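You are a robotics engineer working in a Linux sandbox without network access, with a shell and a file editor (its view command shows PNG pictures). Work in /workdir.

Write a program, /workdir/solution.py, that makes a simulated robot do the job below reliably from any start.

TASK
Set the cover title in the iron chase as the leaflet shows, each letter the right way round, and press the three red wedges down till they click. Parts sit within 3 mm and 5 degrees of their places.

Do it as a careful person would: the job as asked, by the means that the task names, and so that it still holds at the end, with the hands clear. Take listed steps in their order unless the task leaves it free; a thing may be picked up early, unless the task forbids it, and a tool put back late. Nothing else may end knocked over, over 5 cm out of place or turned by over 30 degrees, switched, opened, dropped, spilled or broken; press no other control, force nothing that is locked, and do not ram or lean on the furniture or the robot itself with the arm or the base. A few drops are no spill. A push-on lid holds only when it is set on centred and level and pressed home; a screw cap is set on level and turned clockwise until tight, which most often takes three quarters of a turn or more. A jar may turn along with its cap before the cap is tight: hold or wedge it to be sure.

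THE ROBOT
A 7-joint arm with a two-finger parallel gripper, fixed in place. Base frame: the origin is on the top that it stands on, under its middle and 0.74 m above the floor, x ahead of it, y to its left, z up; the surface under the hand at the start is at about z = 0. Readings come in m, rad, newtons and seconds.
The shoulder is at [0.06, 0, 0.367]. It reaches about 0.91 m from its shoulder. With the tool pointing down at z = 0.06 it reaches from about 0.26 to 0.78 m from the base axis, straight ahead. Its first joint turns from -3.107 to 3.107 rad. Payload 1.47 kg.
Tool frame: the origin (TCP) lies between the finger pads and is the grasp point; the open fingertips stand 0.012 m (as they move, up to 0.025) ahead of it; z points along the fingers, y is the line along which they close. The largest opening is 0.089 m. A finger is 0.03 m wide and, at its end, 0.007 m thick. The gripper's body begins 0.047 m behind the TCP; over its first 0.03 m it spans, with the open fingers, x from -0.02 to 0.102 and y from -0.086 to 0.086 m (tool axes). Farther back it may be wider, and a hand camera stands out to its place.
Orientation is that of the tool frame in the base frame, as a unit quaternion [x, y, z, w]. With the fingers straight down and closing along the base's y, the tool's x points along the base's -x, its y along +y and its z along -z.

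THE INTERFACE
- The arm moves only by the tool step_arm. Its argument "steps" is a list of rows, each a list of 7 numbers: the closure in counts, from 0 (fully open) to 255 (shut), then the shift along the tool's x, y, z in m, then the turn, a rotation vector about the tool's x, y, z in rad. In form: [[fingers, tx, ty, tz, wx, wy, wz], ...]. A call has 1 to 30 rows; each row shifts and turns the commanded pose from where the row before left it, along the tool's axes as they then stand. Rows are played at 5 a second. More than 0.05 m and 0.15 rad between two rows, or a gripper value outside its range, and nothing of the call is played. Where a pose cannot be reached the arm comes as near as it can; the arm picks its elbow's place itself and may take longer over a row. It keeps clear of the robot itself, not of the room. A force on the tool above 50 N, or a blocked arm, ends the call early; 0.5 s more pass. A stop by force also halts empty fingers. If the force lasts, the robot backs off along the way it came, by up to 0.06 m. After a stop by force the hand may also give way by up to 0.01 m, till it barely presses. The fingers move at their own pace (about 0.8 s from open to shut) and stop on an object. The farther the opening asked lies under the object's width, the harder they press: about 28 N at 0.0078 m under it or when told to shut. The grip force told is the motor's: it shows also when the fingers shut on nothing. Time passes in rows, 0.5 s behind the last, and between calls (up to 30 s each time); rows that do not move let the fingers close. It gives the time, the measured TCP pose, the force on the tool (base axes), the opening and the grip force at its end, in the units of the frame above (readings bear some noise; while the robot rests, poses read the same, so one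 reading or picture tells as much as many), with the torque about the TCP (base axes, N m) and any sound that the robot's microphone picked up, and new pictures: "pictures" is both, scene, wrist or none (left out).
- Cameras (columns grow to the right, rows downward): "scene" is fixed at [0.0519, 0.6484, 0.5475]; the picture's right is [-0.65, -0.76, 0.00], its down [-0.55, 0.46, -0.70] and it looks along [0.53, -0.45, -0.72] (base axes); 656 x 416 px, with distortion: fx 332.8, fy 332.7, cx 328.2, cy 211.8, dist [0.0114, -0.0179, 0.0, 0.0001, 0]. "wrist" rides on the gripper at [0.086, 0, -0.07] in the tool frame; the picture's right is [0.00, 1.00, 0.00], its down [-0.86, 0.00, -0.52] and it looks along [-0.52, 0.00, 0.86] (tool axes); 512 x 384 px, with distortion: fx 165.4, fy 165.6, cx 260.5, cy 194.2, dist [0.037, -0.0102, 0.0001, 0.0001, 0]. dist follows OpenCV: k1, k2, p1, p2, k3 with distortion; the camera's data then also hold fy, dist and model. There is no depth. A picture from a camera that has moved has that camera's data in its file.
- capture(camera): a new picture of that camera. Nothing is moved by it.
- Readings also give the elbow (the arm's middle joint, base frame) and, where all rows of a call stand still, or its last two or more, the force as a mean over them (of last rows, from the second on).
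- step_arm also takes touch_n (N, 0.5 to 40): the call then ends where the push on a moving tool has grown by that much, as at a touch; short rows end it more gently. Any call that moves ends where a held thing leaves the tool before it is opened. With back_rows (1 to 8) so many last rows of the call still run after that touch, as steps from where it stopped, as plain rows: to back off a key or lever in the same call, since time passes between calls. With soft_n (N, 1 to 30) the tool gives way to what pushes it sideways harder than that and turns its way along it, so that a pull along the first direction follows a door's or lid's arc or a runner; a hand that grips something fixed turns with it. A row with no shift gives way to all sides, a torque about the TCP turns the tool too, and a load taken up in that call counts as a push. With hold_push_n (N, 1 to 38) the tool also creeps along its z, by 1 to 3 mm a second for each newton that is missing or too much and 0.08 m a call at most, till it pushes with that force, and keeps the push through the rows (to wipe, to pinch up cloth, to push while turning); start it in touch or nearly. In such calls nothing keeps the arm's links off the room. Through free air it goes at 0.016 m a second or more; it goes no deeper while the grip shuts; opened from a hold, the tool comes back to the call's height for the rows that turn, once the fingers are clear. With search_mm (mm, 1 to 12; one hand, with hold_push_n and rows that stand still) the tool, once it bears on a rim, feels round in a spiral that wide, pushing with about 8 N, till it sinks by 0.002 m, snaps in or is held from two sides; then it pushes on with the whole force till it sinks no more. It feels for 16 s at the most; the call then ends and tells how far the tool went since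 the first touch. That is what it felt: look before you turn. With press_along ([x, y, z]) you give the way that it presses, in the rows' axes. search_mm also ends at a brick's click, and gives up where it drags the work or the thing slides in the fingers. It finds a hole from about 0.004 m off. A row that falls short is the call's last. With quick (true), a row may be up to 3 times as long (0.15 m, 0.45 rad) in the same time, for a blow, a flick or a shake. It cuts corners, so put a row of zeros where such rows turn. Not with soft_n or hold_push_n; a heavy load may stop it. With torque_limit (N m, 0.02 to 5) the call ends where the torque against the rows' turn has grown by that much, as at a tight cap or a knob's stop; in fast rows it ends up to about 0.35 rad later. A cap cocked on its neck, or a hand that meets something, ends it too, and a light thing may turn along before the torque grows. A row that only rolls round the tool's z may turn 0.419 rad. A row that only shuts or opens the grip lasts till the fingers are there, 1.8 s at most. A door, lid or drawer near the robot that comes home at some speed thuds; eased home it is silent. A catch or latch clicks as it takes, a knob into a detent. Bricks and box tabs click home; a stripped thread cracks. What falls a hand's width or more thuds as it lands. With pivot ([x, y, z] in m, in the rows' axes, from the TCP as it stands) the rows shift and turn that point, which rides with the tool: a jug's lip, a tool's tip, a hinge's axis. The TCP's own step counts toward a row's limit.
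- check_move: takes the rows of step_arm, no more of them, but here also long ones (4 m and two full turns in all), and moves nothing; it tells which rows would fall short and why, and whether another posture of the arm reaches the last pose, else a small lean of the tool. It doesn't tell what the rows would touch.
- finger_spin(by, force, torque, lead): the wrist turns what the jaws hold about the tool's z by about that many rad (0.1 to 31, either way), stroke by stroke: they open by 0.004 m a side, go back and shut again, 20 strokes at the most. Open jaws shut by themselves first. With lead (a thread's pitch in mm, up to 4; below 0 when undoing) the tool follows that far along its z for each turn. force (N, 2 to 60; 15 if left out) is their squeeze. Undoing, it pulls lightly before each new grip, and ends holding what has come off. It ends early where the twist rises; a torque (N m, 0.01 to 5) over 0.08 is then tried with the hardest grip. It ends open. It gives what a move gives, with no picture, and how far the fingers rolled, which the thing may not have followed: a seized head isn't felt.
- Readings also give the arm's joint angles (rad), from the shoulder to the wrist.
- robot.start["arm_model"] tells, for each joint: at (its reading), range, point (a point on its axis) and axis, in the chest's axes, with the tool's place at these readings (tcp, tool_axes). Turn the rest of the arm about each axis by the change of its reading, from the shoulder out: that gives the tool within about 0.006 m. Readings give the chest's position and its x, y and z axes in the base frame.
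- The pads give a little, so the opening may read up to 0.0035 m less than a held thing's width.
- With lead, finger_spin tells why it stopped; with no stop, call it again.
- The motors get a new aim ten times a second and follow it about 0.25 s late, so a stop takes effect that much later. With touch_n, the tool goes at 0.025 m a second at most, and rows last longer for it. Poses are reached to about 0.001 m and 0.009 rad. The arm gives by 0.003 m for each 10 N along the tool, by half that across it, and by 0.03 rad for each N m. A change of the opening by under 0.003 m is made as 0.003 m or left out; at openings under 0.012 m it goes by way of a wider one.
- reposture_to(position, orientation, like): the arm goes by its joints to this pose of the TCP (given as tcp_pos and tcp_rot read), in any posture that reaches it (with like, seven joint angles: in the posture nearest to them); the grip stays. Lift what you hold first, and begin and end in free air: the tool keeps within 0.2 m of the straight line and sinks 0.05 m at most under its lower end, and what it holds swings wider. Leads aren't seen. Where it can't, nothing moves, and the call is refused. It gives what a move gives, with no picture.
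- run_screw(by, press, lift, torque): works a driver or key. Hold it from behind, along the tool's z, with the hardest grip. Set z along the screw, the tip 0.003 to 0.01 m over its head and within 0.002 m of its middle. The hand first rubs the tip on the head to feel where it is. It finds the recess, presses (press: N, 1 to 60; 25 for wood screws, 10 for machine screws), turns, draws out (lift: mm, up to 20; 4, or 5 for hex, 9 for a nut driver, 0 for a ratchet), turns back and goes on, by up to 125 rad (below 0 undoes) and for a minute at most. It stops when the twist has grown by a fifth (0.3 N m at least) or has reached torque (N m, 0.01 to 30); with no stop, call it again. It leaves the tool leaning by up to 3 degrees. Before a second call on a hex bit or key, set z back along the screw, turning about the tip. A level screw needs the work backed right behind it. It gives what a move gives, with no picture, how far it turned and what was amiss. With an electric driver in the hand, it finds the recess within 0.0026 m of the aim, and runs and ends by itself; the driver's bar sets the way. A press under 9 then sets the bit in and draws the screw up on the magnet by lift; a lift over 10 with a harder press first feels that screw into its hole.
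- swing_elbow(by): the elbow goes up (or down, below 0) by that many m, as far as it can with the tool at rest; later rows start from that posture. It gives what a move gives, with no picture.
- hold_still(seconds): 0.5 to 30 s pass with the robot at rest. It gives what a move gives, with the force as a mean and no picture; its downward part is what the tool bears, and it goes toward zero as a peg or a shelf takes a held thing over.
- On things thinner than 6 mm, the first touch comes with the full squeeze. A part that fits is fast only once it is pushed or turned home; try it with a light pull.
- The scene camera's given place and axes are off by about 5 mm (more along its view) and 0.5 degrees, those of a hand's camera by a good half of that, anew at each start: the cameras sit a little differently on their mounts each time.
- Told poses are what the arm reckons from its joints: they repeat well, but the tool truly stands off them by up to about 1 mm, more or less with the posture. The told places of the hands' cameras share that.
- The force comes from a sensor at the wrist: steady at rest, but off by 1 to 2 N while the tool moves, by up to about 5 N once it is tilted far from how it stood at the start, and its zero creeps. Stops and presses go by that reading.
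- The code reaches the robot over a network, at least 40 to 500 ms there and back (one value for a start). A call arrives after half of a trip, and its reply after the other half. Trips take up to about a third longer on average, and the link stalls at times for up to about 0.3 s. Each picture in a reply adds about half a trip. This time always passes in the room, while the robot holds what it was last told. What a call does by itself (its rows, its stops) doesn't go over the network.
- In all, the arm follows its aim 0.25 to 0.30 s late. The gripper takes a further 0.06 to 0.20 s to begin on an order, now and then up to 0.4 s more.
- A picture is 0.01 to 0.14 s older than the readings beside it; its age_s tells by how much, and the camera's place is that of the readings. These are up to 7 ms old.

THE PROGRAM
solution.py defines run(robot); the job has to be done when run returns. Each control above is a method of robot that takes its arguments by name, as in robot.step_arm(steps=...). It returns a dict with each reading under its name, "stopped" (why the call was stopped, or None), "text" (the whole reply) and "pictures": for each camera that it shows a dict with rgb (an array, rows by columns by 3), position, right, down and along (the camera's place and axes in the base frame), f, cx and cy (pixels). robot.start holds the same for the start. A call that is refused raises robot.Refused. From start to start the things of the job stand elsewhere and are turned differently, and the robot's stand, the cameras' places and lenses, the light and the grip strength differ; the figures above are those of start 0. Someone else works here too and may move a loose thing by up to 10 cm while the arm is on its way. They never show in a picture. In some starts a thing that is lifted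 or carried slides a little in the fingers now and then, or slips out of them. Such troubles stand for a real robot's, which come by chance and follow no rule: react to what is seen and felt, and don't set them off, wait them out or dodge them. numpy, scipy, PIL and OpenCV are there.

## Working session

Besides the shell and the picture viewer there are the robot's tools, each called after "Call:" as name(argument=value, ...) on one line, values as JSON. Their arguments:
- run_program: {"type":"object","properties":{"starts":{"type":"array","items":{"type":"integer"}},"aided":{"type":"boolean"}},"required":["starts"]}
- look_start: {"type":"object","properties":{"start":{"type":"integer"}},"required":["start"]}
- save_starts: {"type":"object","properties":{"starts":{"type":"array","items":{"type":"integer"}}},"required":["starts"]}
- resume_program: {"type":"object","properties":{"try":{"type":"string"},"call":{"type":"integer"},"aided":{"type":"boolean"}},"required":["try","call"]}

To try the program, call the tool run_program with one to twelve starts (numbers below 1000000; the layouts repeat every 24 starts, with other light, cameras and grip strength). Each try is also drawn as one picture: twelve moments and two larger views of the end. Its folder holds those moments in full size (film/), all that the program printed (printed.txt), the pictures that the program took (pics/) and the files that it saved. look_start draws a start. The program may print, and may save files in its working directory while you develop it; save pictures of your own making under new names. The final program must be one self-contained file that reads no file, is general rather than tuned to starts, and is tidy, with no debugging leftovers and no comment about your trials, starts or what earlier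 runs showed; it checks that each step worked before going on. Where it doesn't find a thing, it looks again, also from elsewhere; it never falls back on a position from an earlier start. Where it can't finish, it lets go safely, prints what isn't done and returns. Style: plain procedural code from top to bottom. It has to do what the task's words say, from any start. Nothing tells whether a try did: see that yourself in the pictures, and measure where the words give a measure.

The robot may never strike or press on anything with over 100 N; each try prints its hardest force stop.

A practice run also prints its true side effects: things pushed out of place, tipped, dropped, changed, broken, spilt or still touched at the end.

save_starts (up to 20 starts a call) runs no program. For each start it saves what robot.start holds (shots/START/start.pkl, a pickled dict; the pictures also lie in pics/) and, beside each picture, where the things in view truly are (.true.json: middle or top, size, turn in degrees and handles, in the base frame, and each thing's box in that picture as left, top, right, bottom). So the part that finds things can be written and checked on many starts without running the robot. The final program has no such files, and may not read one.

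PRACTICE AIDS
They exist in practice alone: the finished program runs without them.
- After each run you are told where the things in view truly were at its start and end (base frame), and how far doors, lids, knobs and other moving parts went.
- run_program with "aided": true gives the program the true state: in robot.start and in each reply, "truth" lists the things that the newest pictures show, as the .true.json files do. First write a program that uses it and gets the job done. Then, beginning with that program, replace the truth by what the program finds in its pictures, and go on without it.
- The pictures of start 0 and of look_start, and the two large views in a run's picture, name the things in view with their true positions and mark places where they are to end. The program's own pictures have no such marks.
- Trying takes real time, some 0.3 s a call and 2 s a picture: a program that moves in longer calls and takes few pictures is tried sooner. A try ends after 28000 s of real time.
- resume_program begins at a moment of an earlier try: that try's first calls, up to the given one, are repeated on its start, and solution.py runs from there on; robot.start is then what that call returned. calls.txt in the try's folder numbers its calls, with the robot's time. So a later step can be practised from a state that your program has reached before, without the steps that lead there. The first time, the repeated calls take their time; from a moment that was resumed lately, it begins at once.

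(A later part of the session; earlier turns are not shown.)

View /workdir/tmp/a.png

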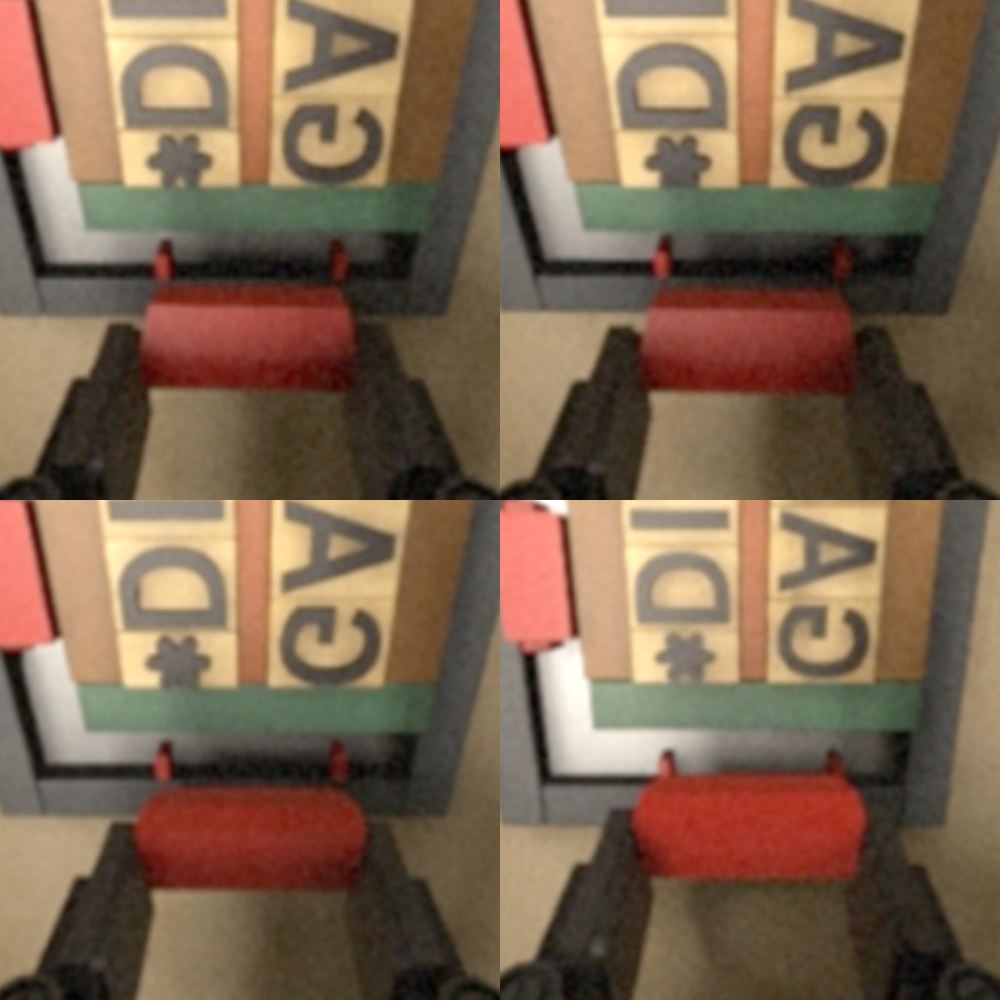

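```bash
cd /workdir; wc -l src/*; cat src/00_head.py src/20_arm.py
```

```text
   90 src/00_head.py
   82 src/10_geometry.py
  267 src/20_arm.py
  122 src/25_shapes.py
  197 src/30_sight.py
  299 src/35_find.py
  211 src/40_look.py
  286 src/45_grips.py
  227 src/50_hand.py
  150 src/60_run.py
 1931 total
"""Set the cover title in the iron chase as the leaflet shows and lock it with the wedges."""
from functools import lru_cache
from itertools import product
from types import SimpleNamespace as Record

import cv2
import numpy as np
from scipy.linalg import block_diag
from scipy.sparse import csr_matrix
from scipy.spatial import ConvexHull
from scipy.spatial.transform import Rotation

MM = 0.001
UP = np.array([0.0, 0.0, 1.0])
FINGERS_DOWN = np.diag([1.0, -1.0, -1.0])

# The robot: first joint's axis, stand, gripper and hand camera.
SHOULDER = np.array([0.06, 0.0])
STAND = (((0.0, 0.048, 0.083), (0.278, 0.346, 0.036)),
         ((0.0, 0.0, 0.033), (0.22, 0.22, 0.066)),
         ((0.06, 0.0, 0.25), (0.125, 0.125, 0.30)))
WIDE = 0.089
FINGER_WIDTH, FINGER_THICKNESS = 0.030, 0.007
TIP_BY_OPENING = ((0, 0.008, 0.019, 0.037, 0.054, 0.072, 0.089),
                  (0.0241, 0.0247, 0.0249, 0.0243, 0.0218, 0.0181, 0.0118))
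CAMERA = np.array([0.086, 0.0, -0.07])
HAND_ROW = 305
WRIST_TURN = 2.6
CARRY_HEIGHT = 0.082

# The bench.
MAT = np.array([0.90, 0.329, 0.006])
LEAFLET = np.array([0.42, 0.30])
LEAFLET_SLOPE, LEAFLET_FOOT = np.radians(60), 0.18
WALLS = (((0.0, 0.56, 0.5), (2.0, 0.4, 1.2)), ((0.85, 0.0, 0.5), (0.4, 2.0, 1.2)))
CLUTTER = np.array([3.0, 3.0, 0.066])
CELL = 0.002

# The chase: its outside, the bed between its walls, and the ribs that guide the wedges.
CHASE = np.array([0.194, 0.147, 0.015])
BED = np.array([0.1637, 0.1171, 0.012])
LEFTWARDS, UPWARDS = np.array([-1.0, 0.0, 0.0]), np.array([0.0, 1.0, 0.0])
CHASE_LEVEL, CHASE_MATCH = 0.0135, 0.45
RIB = np.array([0.0044, 0.0095])
RIBS = ((-0.071, -0.0538), (-0.0338, -0.0538), (0.0006, -0.0538), (0.0375, -0.0538), (0.0772, -0.0182), (0.0772, 0.0364))

# The parts, in mm. A letter block has its width and the outline of its mirrored face.
BARS = {"long bar": (128.6, 15, 18), "thin strip": (128.6, 8, 18), "side bar": (98, 16, 18)}
WEDGES = {"short wedge": (31.2, 18, 19.6), "long wedge": (49.2, 18, 19.6)}
WEDGE_SHOULDER, WEDGE_TAPER = 0.008, np.array([0.0027, 0.0031])
BLOCK_LENGTH, BLOCK_HEIGHT, RELIEF = 30, 23, 0.003
LETTERS = {
    "A": (23, "10,-12.5 2.4,12.5 -2.4,12.5 -10,-12.5 -5.6,-12.5 -3.6,-6.4 3.6,-6.4 5.6,-12.5|-2.4,-2.3 0,6 2.4,-2.3"),
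    "B": (21, "9,-12.5 9,12.5 -2,12.5 -6,11 -8,6.5 -7,3 -4.5,0.6 -8,-2 -9,-6 -7,-10.7 -2,-12.5"
              "|5,2.2 -2,2.2 -4,5.3 -2,8.4 5,8.4|5,-8.4 -2.6,-8.4 -4.8,-5 -2.6,-1.9 5,-1.9"),
    "C": (22, "-9.4,-6 -6.5,-10.6 -3.3,-12.3 0,-12.8 4.3,-11.7 7.8,-8.3 9.7,-3.3 9.7,3.3 7.8,8.3 4.3,11.7 0,12.8 "
              "-3.3,12.3 -6.5,10.6 -9.2,6.5 -5.3,4.8 -2.8,7.7 0,8.7 3,7.5 5,4 5.6,0 5,-4 3,-7.5 0,-8.7 -2.8,-7.7 -5.5,-4.4"),
    "D": (21, "9.2,-12.5 9.2,12.5 0.5,12.5 -3.6,11.6 -6.9,8.6 -8.8,3.4 -8.8,-3.4 -6.9,-8.6 -3.6,-11.6 0.5,-12.5"
              "|5,-8.4 1,-8.4 -2.2,-7 -4.1,-3.8 -4.6,0 -4.1,3.8 -2.2,7 1,8.4 5,8.4"),
    "E": (20, "8.5,-12.5 8.5,12.5 -7.8,12.5 -7.8,8.4 4.3,8.4 4.3,2.2 -6.8,2.2 -6.8,-1.9 4.3,-1.9 4.3,-8.4 "
              "-8.3,-8.4 -8.3,-12.5"),
    "G": (22, "-9.6,0.8 -9.6,-8 -4.8,-11.8 0,-12.8 4.3,-11.7 7.8,-8.3 9.7,-3.3 9.7,3.3 7.8,8.3 4.3,11.7 0,12.8 "
              "-3.3,12.3 -6.5,10.6 -8.8,6.8 -5,5 -2.8,7.7 0,8.7 3,7.5 5,4 5.6,0 5,-4 3,-7.5 0,-8.7 -3,-8.1 "
              "-5.6,-6 -5.6,-3.1 -0.8,-3.1 -0.8,0.8"),
    "I": (12, "2.1,-12.5 2.1,12.5 -2.1,12.5 -2.1,-12.5"),
    "N": (20, "-9,-12.5 -4.2,-12.5 4.9,5.5 4.9,-12.5 9,-12.5 9,12.5 4.2,12.5 -4.9,-5.5 -4.9,12.5 -9,12.5"),
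    "P": (20, "8.6,-12.5 8.6,12.5 -2,12.5 -5.5,11.5 -7.8,9.2 -8.7,5 -7.8,0.6 -5.5,-2 -2,-3.2 4.4,-3.2 4.4,-12.5"
              "|4.4,0.9 -1.8,0.9 -3.8,2.2 -4.5,4.7 -3.8,7.2 -1.8,8.4 4.4,8.4"),
    "R": (22, "9.4,-12.5 9.4,12.5 -2,12.5 -5.5,11.5 -7.8,9.2 -8.6,5.5 -7.8,2 -4.2,-1.7 -9.3,-12.5 -4.6,-12.5 "
              "0.4,-3.2 5.2,-3.2 5.2,-12.5|5.2,0.9 -1.5,0.9 -3.5,2.2 -4.2,4.8 -3.5,7.2 -1.5,8.4 5.2,8.4"),
    "Y": (22, "2.1,-12.5 2.1,-2 9.3,12.5 4.6,12.5 0,2.6 -4.6,12.5 -9.3,12.5 -2.1,-2 -2.1,-12.5"),
    "*": (14, "0,8.7 -1.8,7.2 -2.3,4.9 -5.2,5.5 -6.7,4.2 -6.3,2.2 -4.5,0 -6.3,-2.2 -6.7,-4.2 -5.2,-5.5 -2.3,-4.9 "
              "-1.8,-7.2 0,-8.7 1.8,-7.2 2.3,-4.9 5.2,-5.5 6.7,-4.2 6.3,-2.2 4.5,0 6.3,2.2 6.7,4.2 5.2,5.5 2.3,4.9 1.8,7.2"),
}
SAME_WHEN_TURNED = "IN*"
LEGIBLE = 0.65

# The leaflet's two lines as they stand in the chase, and all that lies on the bench.
LINES = ("NEDRAG", "*YRAID*")
SPARE = "BCP"
STOCK = [*"".join(LINES), *SPARE, *BARS, "long bar", *WEDGES, "short wedge"]

# Ranges of redness and of yellowness, as against the mat.
HUES = {"block": ((-0.2, 0.2), (-0.3, 0.5)), "long bar": ((0.05, 0.42), (-0.1, 0.6)),
        "thin strip": ((0.3, 1.2), (0.05, 1.0)), "side bar": ((-1.2, -0.25), (-0.5, 0.3)),
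        "short wedge": ((0.45, 3.0), (-0.6, 0.1)), "long wedge": ((0.45, 3.0), (-0.6, 0.1))}


class Trouble(Exception):
    """A step did not work out."""


# ---------------------------------------------------------------- what the arm can reach

def tip_length(opening):
    return np.interp(opening, *TIP_BY_OPENING)


def forward(model, angles):
    """The tool's pose, the joints' axes and a point on each of them."""
    axes, points, frame = [], [], pose(model.chest)
    for axis, point, change in zip(model.axis, model.point, angles - model.at):
        axes.append(frame[:3, :3] @ axis)
        points.append(carry(frame, point))
        spin = turn(axis * change)
        frame = frame @ pose(point - spin @ point, spin)
    return frame @ model.tool, np.array(axes), np.array(points)


def posture(model, goal, bend=3.12, twist=WRIST_TURN):
    """Joint angles that reach the pose with the elbow up and no more bend in it or twist in the wrist, or None."""
    position = goal[:3, 3]
    out = np.clip(radius(position - 0.25 * goal[:3, 2]), 0.2, 0.7)
    angles = np.array([bearing(position), 2.2 * out - 0.5, 0, 3.6 - 3.3 * out, 0, 0.7,
                       wrap(bearing(position) - heading_and_lean(goal)[0])])
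    ease = np.array([1, 1, 0.15, 1, 1, 1, 1])
    for _ in range(25):
        frame, axes, points = forward(model, angles)
        error = np.r_[position - frame[:3, 3], 0.3 * turn_vector(goal[:3, :3] @ frame[:3, :3].T)]
        if np.linalg.norm(error) < 0.5 * MM:
            roomy = 0.62 < angles[3] < bend and max(abs(angles[4]), abs(angles[6])) < twist
            return angles if roomy else None
        jacobian = np.r_[np.cross(axes, frame[:3, 3] - points).T, 0.3 * axes.T] * ease
        step = ease * (jacobian.T @ np.linalg.solve(jacobian @ jacobian.T + 1e-4 * np.eye(6), error))
        angles = np.clip(angles + step / max(1, np.abs(step).max() / 0.4), *model.limits)
    return None


def finger_boxes(opening):
    """One finger from its tip to its root, as boxes in the tool's frame."""
    tip, inner, side = tip_length(opening), opening / 2, FINGER_WIDTH / 2
    return (((-side, inner, tip - 0.026), (side, inner + FINGER_THICKNESS, tip)),
            ((-0.009, inner, tip - 0.026), (0.009, inner + 0.013, tip - 0.0075)),
            ((-side, inner, tip - 0.05), (side, inner + 0.02, tip - 0.03)),
            ((-side, min(inner, 0.025), tip - 0.10), (side, inner + 0.042, tip - 0.055)))


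@lru_cache(None)
def hand_points(opening):
    """Points on the fingertips and on the rest of the hand, in the tool's frame."""
    pieces = [lattice(*box, spacing) for box, spacing in zip(finger_boxes(opening), (0.004, 0.005, 0.01, 0.015))]
    finger, links = np.concatenate(pieces[:2]), np.concatenate(pieces[2:])
    body = np.r_[lattice((-0.022, -0.055, -0.085), (0.022, 0.055, -0.042), 0.015),
                 lattice((-0.038, -0.045, -0.15), (0.06, 0.045, -0.085), 0.025),
                 lattice((-0.042, -0.042, -0.28), (0.042, 0.042, -0.15), 0.03),
                 lattice((0.06, -0.025, -0.11), (0.103, 0.025, -0.047), 0.012)]
    mirror = [1, -1, 1]
    return np.r_[finger, finger * mirror], np.r_[links, links * mirror, body]


def fixtures(job):
    """The robot's stand, the leaflet and the walls, as boxes."""
    sheet = job.leaflet @ pose(axes=turn((LEAFLET_SLOPE, 0, 0))) @ pose((0, LEAFLET[1] / 2, -0.03))
    return [(pose(middle), np.array(size)) for middle, size in STAND] + [(sheet, np.r_[LEAFLET, 0.06])] \
        + [(job.mat @ pose(middle), np.array(size)) for middle, size in WALLS]


def obstacles(job, left_out=None):
    """The mat, the chase and the parts that lie about, as boxes."""
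    boxes = [(job.mat, MAT * (1, 1, 2))]
    if job.chase is not None:
        boxes += chase_walls(job) + [(shifted(job.chase, -BED[2] / 2 * UP), CHASE - BED[2] * UP)]
    return boxes + [box_of(thing) for thing in job.things if thing is not left_out and thing is not job.held]


def room_round(points, margins, boxes):
    """The least distance of the points from the boxes, less their margins."""
    room = 0.02
    for frame, size in boxes:
        near = (np.abs(points - frame[:3, 3]) < np.abs(frame[:3, :3]) @ size / 2 + 0.025).all(1)
        if near.any():
            room = min(room, (gap_to_box(points[near], frame, size) - margins[near]).min())
    return room


def clearance(job, tool, opening, boxes=(), load=()):
    """Room round the hand and its load: the hand's body needs more of it than the fingertips."""
    fingers, body = hand_points(round(opening, 3))
    points = carry(tool, np.r_[np.reshape(load, (-1, 3)), fingers, body])
    margins = np.r_[np.zeros(len(points) - len(body)), np.full(len(body), 0.004)]
    return min((points[:, 2] - margins).min(), room_round(points, margins, boxes),
               room_round(points, margins + 0.002, fixtures(job)))


def load_of(job):
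    """Points on the part in the hand, in the tool's frame."""
    if job.held is None:
        return ()
    return carry(inverse(job.hold), lattice(-size_of(job.held.kind) / 2, size_of(job.held.kind) / 2, 0.005))


# ---------------------------------------------------------------- moving

def tool_pose(reply):
    return pose(reply["tcp_pos"], Rotation.from_quat(reply["tcp_rot"]).as_matrix())


def between(start, goal, step):
    """Poses on the straight way from start to goal."""
    shift, spin = goal[:3, 3] - start[:3, 3], turn_vector(goal[:3, :3] @ start[:3, :3].T)
    count = int(max(1, np.ceil(np.linalg.norm(shift) / step), np.ceil(np.linalg.norm(spin) / 0.1)))
    return [pose(start[:3, 3] + shift * t, turn(spin * t) @ start[:3, :3]) for t in np.arange(1, count + 1) / count]


def leg(goal, opening=None, step=0.045, rest=1):
    """A straight move, its longest row and the still rows behind it."""
    return Record(goal=goal, opening=opening, step=step, rest=rest)


def rows_for(job, legs):
    rows, poses, frame, opening = [], [], job.aim, job.opening
    for piece in legs:
        opening = opening if piece.opening is None else piece.opening
        for following in between(frame, piece.goal, piece.step) + [piece.goal] * piece.rest:
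            change = inverse(frame) @ following
            closure = np.clip(255 * (1 - opening / WIDE), 0, 255)
            rows.append([float(v) for v in (closure, *change[:3, 3], *turn_vector(change[:3, :3]))])
            poses.append((following, opening))
            frame = following
    return rows, poses


def take_reply(job, reply, aim):
    """Note a reply, and keep the commanded pose in step with the measured one."""
    job.reply, job.tool = reply, tool_pose(reply)
    job.clicks += "snap" in str(reply.get("heard")) or "click" in str(reply.get("heard"))
    if job.held is not None:
        job.held.frame = job.tool @ inverse(job.hold)
    error = job.tool[:3, 3] - aim[:3, 3]
    twist = turn_vector(job.tool[:3, :3] @ aim[:3, :3].T)
    if np.linalg.norm(reply["contact_force"]) > 4:
        job.aim = aim
    else:
        share = 1.0 if np.linalg.norm(error) > 1.5 * MM else 0.4
        lag = 1.0 if np.linalg.norm(twist) > 0.015 else 0.4
        job.aim = pose(aim[:3, 3] + share * error, turn(lag * twist) @ aim[:3, :3])


def move(job, legs, picture=False, touch=None):
    """Play the legs. With touch, stop at that force and tell whether it came to that."""
    rows, poses = rows_for(job, legs)
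    guard = {} if touch is None else {"touch_n": touch}
    for begin in range(0, len(rows), 30):
        end = min(begin + 30, len(rows))
        wanted = "wrist" if picture and end == len(rows) else "none"
        reply = job.robot.step_arm(steps=rows[begin:end], pictures=wanted, **guard)
        aim, job.opening = poses[end - 1]
        short = "out of reach" in reply["text"]
        take_reply(job, reply, tool_pose(reply) if reply["stopped"] or short else aim)
        if touch is not None and "force" in (reply["stopped"] or ""):
            return True
        if reply["stopped"] or short:
            raise Trouble(reply["stopped"] or "a pose is out of reach")
    return False


def set_fingers(job, opening, picture=False):
    row = [float(np.clip(255 * (1 - opening / WIDE), 0, 255)), 0, 0, 0, 0, 0, 0]
    reply = job.robot.step_arm(steps=[row] * (1 + (opening != job.opening)), pictures="wrist" if picture else "none")
    job.opening = opening
    take_reply(job, reply, job.aim)


def roomier(job, frame, draw, lift):
    """The pose, lifted and drawn away from the robot's stand and the walls."""
    inward = carry(job.mat, [np.clip(carry(inverse(job.mat), frame[:3, 3])[0], -0.3, 0.3), 0, 0])
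    inward[:2] += (inward[:2] - SHOULDER) * max(0, 0.33 / radius(inward) - 1)
    way = (inward - frame[:3, 3]) * [1, 1, 0]
    return shifted(frame, way * min(1, draw / max(np.linalg.norm(way), MM)) + lift * UP)


def arc(start, goal):
    """Poses round the robot from start to goal; the wrist goes the way that its joint allows."""
    ends = [np.r_[bearing(frame[:3, 3]), radius(frame[:3, 3]), frame[2, 3], lean,
                  np.clip(wrap(bearing(frame[:3, 3]) - heading), -WRIST_TURN, WRIST_TURN)]
            for frame in (start, goal) for heading, lean in [heading_and_lean(frame)]]
    return [pose((*(SHOULDER + out * np.array([np.cos(angle), np.sin(angle)])), z), tool_axes(angle - wrist, lean))
            for angle, out, z, *lean, wrist in np.linspace(*ends, 5)]


def route(job, goal):
    """Stops, with their joint angles, by which the hand gets to the goal through free air; None if there are none."""
    boxes, load, opening = obstacles(job) + [(pose(), CLUTTER)], load_of(job), job.reply["opening"]
    least = min(0.008, *(clearance(job, frame, opening, boxes, load) - 2 * MM for frame in (job.aim, goal)))

    def is_free(start, end):
        count = int(np.linalg.norm((end - start) * (20, 20, 20, 16, 10, 10, 6))) + 3
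        return all(clearance(job, forward(job.model, angles)[0], opening, boxes, load) > least
                   for angles in np.linspace(start, end, count)[1:-1])

    for draw, lift in ((0, 0.03), (0.06, 0.05), (0.06, 0), (0, 0.10), (0.12, 0.10), (0.06, 0.16)):
        frames = arc(*(roomier(job, frame, draw, lift) for frame in (job.aim, goal))) + [goal]
        ahead = [(frame, posture(job.model, frame, 3.15, 3.0)) for frame in frames]
        if ahead[-1][1] is None:
            raise Trouble("a pose is out of reach")
        ahead, stops = [stop for stop in ahead if stop[1] is not None], [(job.aim, np.array(job.reply["joint angles"]))]
        while ahead:
            index = next((i for i in range(len(ahead))[::-1] if is_free(stops[-1][1], ahead[i][1])), None)
            if index is None:
                break
            stops.append(ahead[index])
            ahead = ahead[index + 1:]
        if not ahead:
            return stops[1:]
    return None


def travel(job, goal, opening=None, picture=False):
    """Go to a pose above the things on the bench. The arm goes by its joints, and so keeps its elbow up."""
    opening = job.opening if opening is None else opening
    if opening < job.opening:
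        set_fingers(job, opening)
    stops = route(job, goal)
    for _ in range(3):
        if stops is None:
            move(job, [leg(roomier(job, job.aim, 0.04, 0.05), step=0.015)])
            stops = route(job, goal)
    if stops is None:
        raise Trouble("there is no free way for the hand")
    for frame, angles in stops:
        try:
            reply = job.robot.reposture_to(position=frame[:3, 3].tolist(), like=angles.tolist(),
                                           orientation=Rotation.from_matrix(frame[:3, :3]).as_quat().tolist())
        except job.robot.Refused:
            raise Trouble("the arm refuses a pose") from None
        take_reply(job, reply, tool_pose(reply) if reply["stopped"] else frame)
        if reply["stopped"]:
            raise Trouble(reply["stopped"])
    if picture or opening != job.opening:
        set_fingers(job, opening, picture)


def rise(job):
    """Straight up to where the hand and its load are over all things."""
    points = np.r_[np.reshape(load_of(job), (-1, 3)), hand_points(round(job.reply["opening"], 3))[0]]
    lack = 0.05 - carry(job.aim, points)[:, 2].min()
    if lack > MM:
        move(job, [leg(shifted(job.aim, lack * UP), step=0.008)])


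def viewpoint(job, target, height, ahead, heading=None, firm=0.02):
    """A free pose whose camera is that high, with the target that far ahead of the fingers."""
    if heading is None:
        heading = heading_and_lean(job.aim)[0]
    outward = np.r_[(target[:2] - SHOULDER) / radius(target), 0]
    options = product(np.linspace(-np.pi, np.pi, 17)[1:], (0, 0.25, -0.25, -0.5), (0, -0.03, 0.03, -0.06, -0.1),
                      (0, 0.04, 0.08))
    for swerve, lean, slide, extra in sorted(options, key=lambda o: firm * abs(o[0]) + 0.15 * abs(o[1])
                                            + abs(o[2]) + 1.1 * o[3]):
        axes = tool_axes(heading + swerve, lean * np.cross(outward, UP))
        depth = (height + extra - target[2] + (axes @ ((ahead + slide, 0, 0) - CAMERA))[2]) / -axes[2, 2]
        tool = pose(target - axes @ (ahead + slide, 0, depth), axes)
        lowest = carry(tool, np.concatenate(hand_points(WIDE)))[:, 2].min()
        if ahead + slide < 0.115 and lowest > 0.045 and clearance(job, tool, WIDE, obstacles(job)) > 0.01 \
                and posture(job.model, tool, bend=2.9) is not None:
            return tool
    raise Trouble("no place to look from")
```

```bash
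cd /workdir; cat src/10_geometry.py src/45_grips.py
```

```text
# ---------------------------------------------------------------- geometry

def turn(vector):
    return cv2.Rodrigues(np.asarray(vector, float))[0]


def turn_vector(matrix):
    return Rotation.from_matrix(matrix).as_rotvec()


def pose(position=(0, 0, 0), axes=np.eye(3)):
    frame = np.eye(4)
    frame[:3, :3], frame[:3, 3] = axes, position
    return frame


def flat(x, y, z, yaw=0.0):
    return pose((x, y, z), turn((0, 0, yaw)))


def inverse(frame):
    return pose(-frame[:3, :3].T @ frame[:3, 3], frame[:3, :3].T)


def carry(frame, points):
    return np.asarray(points, float) @ frame[:3, :3].T + frame[:3, 3]


def shifted(frame, vector):
    return pose(frame[:3, 3] + vector, frame[:3, :3])


def wrap(angle):
    return (angle + np.pi) % (2 * np.pi) - np.pi


def yaw_of(vector):
    return np.arctan2(vector[1], vector[0])


def distance(a, b):
    return np.linalg.norm(a[:2, 3] - b[:2, 3])


def bearing(point):
    return yaw_of(point[:2] - SHOULDER)


def radius(point):
    return np.linalg.norm(point[:2] - SHOULDER)


def tool_axes(heading, lean=(0, 0, 0)):
    """Fingers down and the camera's side towards the heading, then leant over."""
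    return turn(lean) @ turn((0, 0, heading)) @ FINGERS_DOWN


def swing(source, target):
    """The shortest turn, as a vector, that brings one direction onto another."""
    axis = np.cross(source, target)
    sine = np.linalg.norm(axis)
    return axis * np.arctan2(sine, np.dot(source, target)) / max(sine, 1e-9)


def heading_and_lean(frame):
    lean = swing(-UP, frame[:3, 2])
    return yaw_of(turn(-lean) @ frame[:3, 0]), lean


def lattice(low, high, spacing):
    """Points on the faces of a box."""
    ticks = [np.linspace(a, b, int(np.ceil(abs(b - a) / spacing)) + 1) for a, b in zip(low, high)]
    points = np.stack(np.meshgrid(*ticks), -1).reshape(-1, 3)
    return points[(np.isclose(points, low) | np.isclose(points, high)).any(1)]


def gap_to_box(points, frame, size):
    """Signed distance of each point from a box."""
    over = np.abs(carry(inverse(frame), points)) - np.asarray(size) / 2
    return np.linalg.norm(np.maximum(over, 0), axis=-1) + np.minimum(over.max(-1), 0)


# ---------------------------------------------------------------- the places in the chase

def slot_for(kind, place, aside, across, depth, offset=0.0, pushes=(LEFTWARDS, UPWARDS), yaw=0.0, snug=False):
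    """Where a part belongs, how far aside it is set down, how it is held for that and which ways it is pushed."""
    place = flat(*place, CHASE[2] / 2 - BED[2] + size_of(kind)[2] / 2, yaw)
    return Record(kind=kind, place=place, entry=shifted(place, MM * np.r_[aside, 0]), across=across, depth=depth * MM,
                  offset=offset * MM, pushes=pushes, snug=snug, tries=0, begun=False, presses=0, clicked=False)


def lay_out():
    """The slots in the leaflet's order. Parts go in with room for the fingers and are then pushed home."""
    left, top = -BED[0] / 2, BED[1] / 2
    slots, y = [], top
    for bar, line in zip(("long bar", "thin strip"), LINES):
        length, width, _ = size_of(bar)
        slots.append(slot_for(bar, (left + length / 2, y - width / 2), (3, -18), 1, 11, snug=True))
        x, y = left, y - width - BLOCK_LENGTH * MM
        for letter in line:
            width, length, _ = size_of(letter)
            slots.append(slot_for(letter, (x + width / 2, y + length / 2), (4, -10.5), 1, 11.5,
                                  (FINGER_WIDTH - width) / 2 / MM + 1.5, snug=True))
            x += width
    length, width, _ = size_of("long bar")
    slots.append(slot_for("long bar", (left + length / 2, y - width / 2), (30, -6), 1, 11.5, 51.5))
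    x, y = left + length, y - width
    length, width, _ = size_of("side bar")
    slots.append(slot_for("side bar", (x + width / 2, top - length / 2), (5, -16.5), 1, 6.5, -50, (UPWARDS, LEFTWARDS),
                          np.pi / 2))
    for first, second in (RIBS[:2], RIBS[2:4]):
        slots.append(slot_for("short wedge", ((first[0] + second[0]) / 2, (y - top) / 2), (0, -0.5), 0, 7.5, -8.5, ()))
    slots.append(slot_for("long wedge", ((x + width - left) / 2, (RIBS[4][1] + RIBS[5][1]) / 2), (0.5, 0), 0, 7.5, -8.5,
                          (), np.pi / 2))
    return slots


def miss_of(job, thing, slot):
    """How far a part is off the slot: along the chase's axes, and by what angle."""
    frame = inverse(job.chase) @ thing.frame
    angle = min(np.linalg.norm(turn_vector(frame[:3, :3] @ same @ slot.place[:3, :3].T)) for same in likenesses(thing.kind))
    return frame[:3, 3] - slot.place[:3, 3], angle


def part_in(job, slot):
    """The part that stands in the slot or where it can be pushed into it from, or None."""
    aside = np.abs(slot.entry[:3, 3] - slot.place[:3, 3])
    reach = np.maximum(aside + 0.006, 0.018) if slot.pushes else aside + 0.004
    for thing in job.things:
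        if thing.kind == slot.kind and thing is not job.held:
            (x, y, z), angle = miss_of(job, thing, slot)
            if -0.004 < x < reach[0] and -reach[1] < y < 0.004 and abs(z) < 0.004 and angle < 0.35:
                return thing
    return None


def is_placed(job, thing):
    return in_chase(job, thing) and any(thing is part_in(job, slot) for slot in job.slots if slot.kind == thing.kind)


def outline_in_chase(job, thing):
    return carry(inverse(job.chase) @ thing.frame, hull_of(thing.kind))


def is_backed(job, thing, way):
    """Whether another part stands behind it, which a push that way has to go through."""
    across, own = np.cross(UP, way), outline_in_chase(job, thing)
    for other in others_than(job, thing):
        corners = outline_in_chase(job, other)
        shared = min((own @ across).max(), (corners @ across).max()) - max((own @ across).min(), (corners @ across).min())
        if in_chase(job, other) and shared > 0.005 and -0.004 < (own @ way).min() - (corners @ way).max() < 0.02:
            return True
    return False


def way_to_go(job, thing, slot, way):
    """How far the hindmost corner of a part is from home."""
    return (carry(slot.place, hull_of(thing.kind)) @ way).min() - (outline_in_chase(job, thing) @ way).min()


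def push_due(job, thing, slot):
    """The way in which a part in its slot still has to be pushed, or None."""
    for way in slot.pushes:
        slack = 0.003 if way is UPWARDS and thing.kind in LETTERS else 0.0022
        if way_to_go(job, thing, slot, way) > slack and not is_backed(job, thing, way):
            return way
    return None


# ---------------------------------------------------------------- choosing grips

def way_in(job, thing, hold):
    """How the open hand gets to that grip on the part, and back with it; None if it can't."""
    size = size_of(thing.kind)
    tool, width = thing.frame @ hold, np.abs(hold[:3, 1]) @ size
    if clearance(job, tool, width, obstacles(job, thing)) < 1.5 * MM or posture(job.model, tool) is None:
        return None
    boxes, load = obstacles(job), carry(inverse(hold), lattice(-size / 2, size / 2, 0.01))
    height = max(CARRY_HEIGHT, carry(thing.frame, hull_of(thing.kind))[:, 2].max() + 0.052)
    outward = turn((0, 0, bearing(tool[:3, 3])))[:, 0]
    for spare, out, draw in product((0.014, 0.008), (UP - tool[:3, 1] * tool[2, 1], -tool[:3, 2]), (0, 0.04, 0.08)):
        path = [shifted(tool, back * out) for back in (0, 0.01, 0.02, 0.03)]
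        path.append(shifted(path[-1], draw * outward))
        path.append(shifted(path[-1], max(0, height - path[-1][2, 3]) * UP))
        if all(clearance(job, frame, width + spare, boxes) > 2 * MM for frame in path) \
                and clearance(job, path[-1], width, (), load) > 0.005 and posture(job.model, path[-1]) is not None:
            return Record(hold=hold, width=width, opening=width + spare, tool=tool, hover=path[-1],
                          back=[leg(path[3], step=0.006, rest=0), leg(path[4], step=0.01, rest=0), leg(path[5], step=0.015)])
    return None


def hover_over(tool):
    return shifted(tool, max(0.03, CARRY_HEIGHT - tool[2, 3]) * UP)


def setting_grip(job, thing, slot):
    """A grip with which the part can go straight into the slot, or None."""
    size, options = size_of(thing.kind), []
    for less, same, sign in product((0, 0.003), likenesses(thing.kind), (1, -1)):
        if (thing.frame[:3, :3] @ same)[2, 2] < 0.85 or less > slot.depth / 3:
            continue
        closing = sign * np.eye(3)[slot.across]
        seat = pose(slot.offset * np.eye(3)[1 - slot.across] + (size[2] / 2 - slot.depth + less + tip_length(size[slot.across])) * UP,
                    np.c_[np.cross(UP, closing), closing, -UP])
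        goal = job.chase @ slot.entry @ seat
        ends = [posture(job.model, frame) for frame in (thing.frame @ pose(axes=same) @ seat, goal, hover_over(goal))]
        if all(angles is not None for angles in ends) and clearance(job, goal, size[slot.across]) > 2 * MM:
            options.append((less, max(abs(angles[6]) for angles in ends), same, seat))
    for _, _, same, seat in sorted(options, key=lambda option: option[:2]):
        grip = way_in(job, thing, pose(axes=same) @ seat)
        if grip:
            grip.same = same
            return grip
    return None


def turns_left(kind, up):
    """How often a part that has this direction up must be turned over in the hand to be upright."""
    if max((same @ up)[2] for same in likenesses(kind)) > 0.9:
        return 0
    across = np.abs(np.cross(up, UP))
    return 1 if across.max() > 0.5 and across @ size_of(kind) < 0.06 else 2


def pad_points(kind, across):
    """Points on the faces of a part that the pads press on, and the area that each stands for."""
    low, high = -size_of(kind) / 2, size_of(kind) / 2
    if across != 2 and kind in LETTERS:
        high[2] -= RELIEF
    if across != 2 and kind in WEDGES:
        low[2] = high[2] - WEDGE_SHOULDER
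    ticks = [[0.0] if axis == across else np.arange(low[axis] + MM, high[axis], 2 * MM) for axis in range(3)]
    return np.array(list(product(*ticks))), (2 * MM) ** 2


def squared(hold):
    """A grip as it is once the pads have centred the part and squared it up."""
    closing = np.round(hold[:3, 1])
    hold = pose(axes=turn(swing(hold[:3, 1], closing))) @ hold
    return shifted(hold, -closing * (closing @ hold[:3, 3]))


def holds_with(thing, across, tool, axes, laid):
    """The grips with those tool axes that stay off the ground, now and when the part is laid down, and their costs.

    The part has the axes once it is gripped, and is then turned by laid."""
    width, corners = size_of(thing.kind)[across], hull_of(thing.kind) @ thing.frame[:3, :3].T
    along = np.cross(tool[:, 1], UP) / np.linalg.norm(np.cross(tool[:, 1], UP))
    rising = np.cross(along, tool[:, 1])
    tips = corners_of((FINGER_WIDTH, width + 2 * FINGER_THICKNESS + 0.01, 1e-6)) @ tool.T
    body = (hand_points(0.03)[1] - tip_length(width) * UP) @ tool.T
    spare = height_of(thing.kind, laid @ axes) + min((tips @ laid[2]).min(), (body @ laid[2]).min() - 0.004)
    pads, cell = pad_points(thing.kind, across)
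    for gap, slide in product((0.003, 0.006, 0.0095), np.linspace(-1, 1, 17) * ((corners @ along).max() + 0.008)):
        lift = max(corners[:, 2].min() + gap, corners[:, 2].max() - 0.024) - tips[:, 2].min()
        tip = slide * along + lift / rising[2] * rising
        if rising @ laid[2] > 0.7:
            tip += max(0, gap - spare - tip @ laid[2]) / (rising @ laid[2]) * rising
        low = spare + tip @ laid[2]
        x, _, z = ((pads @ axes.T - tip) @ tool).T
        area = cell * ((np.abs(x) < FINGER_WIDTH / 2) & (z < 0) & (z > -0.03)).sum()
        if low > 0.002 and area > 25 * MM ** 2:
            hold = pose(axes=thing.frame[:3, :3].T) @ pose(tip - tip_length(width) * tool[:, 2], tool)
            yield hold, 1e-4 / area + 8 * abs(slide) + 0.001 / min(gap, low)


def turning_grips(thing):
    """Grips on a part, each with the way up in which it can put the part down again; the best first."""
    kind, grips = thing.kind, []
    now = up_of(kind, thing.frame[:3, :3])
    for across, sign, lean, roll, up in product(range(3), (1, -1), np.radians(np.arange(-60, 61, 15)),
                                                (0, 0.33, -0.33), ups_of(kind)):
        if size_of(kind)[across] > 0.06 or max(abs(now[across]), abs(up[across])) > 0.1 or now @ up < (0.9 if roll else -0.5) \
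                or turns_left(kind, up) > turns_left(kind, now):
            continue
        axes = turn(roll * np.cross(thing.frame[:3, across], UP)) @ thing.frame[:3, :3]
        closing = sign * axes[:, across]
        fingers = turn(lean * closing) @ turn(swing(closing * (1, 1, 0), closing)) @ -UP
        laid = turn(swing(axes @ up, UP))
        slant = np.arccos(np.clip(-laid[2] @ fingers, -1, 1))
        if slant < 1.1:
            grips += [Record(left=turns_left(kind, up), cost=cost + 0.3 * (abs(lean) + slant) + 2 * abs(roll), hold=hold,
                             axes=laid @ axes, family=(across, sign, lean, roll, *up))
                      for hold, cost in holds_with(thing, across, np.c_[np.cross(closing, fingers), closing, fingers], axes, laid)]
    return sorted(grips, key=lambda grip: (grip.left, grip.cost))


def free_spots(job, thing):
    """Roomy spots on the mat where the arm is at its ease, the best first."""
    points = carry(job.mat, list(product(np.arange(-0.39, 0.4, 0.015), np.arange(-0.12, 0.11, 0.015), [0.015])))
    boxes = [box_of(other) for other in others_than(job, thing)] + [(job.chase, CHASE)]
    room = np.min([gap_to_box(points, frame, size) for frame, size in boxes], axis=0)
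    worth = np.minimum(room, 0.045 + size_of(thing.kind).max() / 2) \
        - 0.2 * np.abs(np.linalg.norm(points[:, :2] - SHOULDER, axis=1) - 0.47) \
        - 0.1 * np.abs(carry(inverse(job.mat), points)[:, 1] + 0.02) \
        - 0.05 * np.linalg.norm(points - thing.frame[:3, 3], axis=1)
    spots = []
    for point in points[np.argsort(-worth)]:
        if len(spots) < 6 and all(np.linalg.norm(point - spot) > 0.05 for spot in spots):
            spots.append(point)
    return spots


def can_go_on(job, thing, slot):
    """Whether the part, lying so, can be set in the slot or be turned nearer to upright."""
    left = turns_left(thing.kind, up_of(thing.kind, thing.frame[:3, :3]))
    if left == 0:
        return setting_grip(job, thing, slot) is not None
    onward = {grip.family: grip for grip in turning_grips(thing)[::-1] if grip.left < left}
    return any(way_in(job, thing, grip.hold) for grip in onward.values())


def putting_place(job, thing, hold, axes, slot):
    """Where on the mat the part, held so, can be put down with those axes or turned from them; None if nowhere."""
    size = size_of(thing.kind)
    heading = heading_and_lean(pose(axes=axes) @ hold)[0] - bearing(thing.frame[:3, 3])
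    swerves = sorted(np.arange(0, 2 * np.pi, np.pi / 6), key=lambda swerve: abs(wrap(swerve)) + abs(wrap(heading + swerve)))
    for spot, swerve in product(free_spots(job, thing), swerves):
        turned = turn((0, 0, swerve + bearing(spot) - bearing(thing.frame[:3, 3]))) @ axes
        put = Record(kind=thing.kind, frame=pose((*spot[:2], MAT[2] + height_of(thing.kind, turned)), turned))
        then = Record(**{**vars(job), "things": others_than(job, thing) + [put], "held": None})
        outline = carry(put.frame, lattice(-size / 2, size / 2, 0.008))
        if within(job.mat, MAT - 0.02, outline).all() and not within(job.chase, CHASE, outline).any() \
                and room_round(outline, np.zeros(len(outline)), obstacles(then, put)[1:]) > 0.0135:
            grip = way_in(then, put, hold)
            if grip and (slot is None or can_go_on(then, put, slot)):
                return grip
    return None


def staging_grip(job, thing, slot):
    """A grip with which the part can be put down at a handier place, upright if it can be, or None."""
    tried = set()
    for option in turning_grips(thing):
        grip = option.family not in tried and way_in(job, thing, option.hold)
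        if grip:
            tried.add(option.family)
            grip.put = putting_place(job, thing, squared(option.hold), option.axes, slot)
            if grip.put:
                return grip
    return None


def push_poses(job, thing, slot, way):
    """The opening, and the tool's poses from and to which the fingers' edges push the part home."""
    ahead = job.chase[:3, :3] @ way
    corners, across = carry(thing.frame, hull_of(thing.kind)), np.cross(UP, ahead)
    home = (carry(job.chase @ slot.place, hull_of(thing.kind)) @ ahead).min() + 0.002
    opening, options = 0.05 if np.ptp(corners @ across) > 0.08 else 0.0, []
    for height, gap, aside, sign in product((0.004, 0.014), (0.003, 0.0015), (0, 0.002, -0.002, 0.005, -0.005), (1, -1)):
        axes = tool_axes(yaw_of(sign * ahead))
        middle = thing.frame[:3, 3] + aside * across
        middle[2] = floor_height(job) + height + tip_length(opening)
        start, end = (pose(middle + (face - FINGER_WIDTH / 2 - middle @ ahead) * ahead, axes)
                      for face in ((corners @ ahead).min() - gap, home))
        end = shifted(end, 0.0005 * job.chase[:3, :3] @ (way - LEFTWARDS - UPWARDS))
        if abs(wrap(bearing(middle) - yaw_of(axes[:, 0]))) < WRIST_TURN:
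            room = min(gap, 0.002, *(clearance(job, tool, opening, obstacles(job, thing))
                                     for tool in (start, shifted(start, 0.001 * ahead))))
            cost = -room - 0.1 * gap + 0.03 * height + 0.1 * abs(aside) \
                + 1e-4 * abs(wrap(yaw_of(axes[:, 0]) - yaw_of(job.aim[:3, 0])))
            options.append((cost, room, start, end))
    for _, room, start, end in sorted(options, key=lambda option: option[0]):
        if room > 0.5 * MM and clearance(job, end, opening) > 0 and posture(job.model, start) is not None:
            return opening, start, end
    raise Trouble(f"there is no room to push {name_of(thing.kind)}")
```

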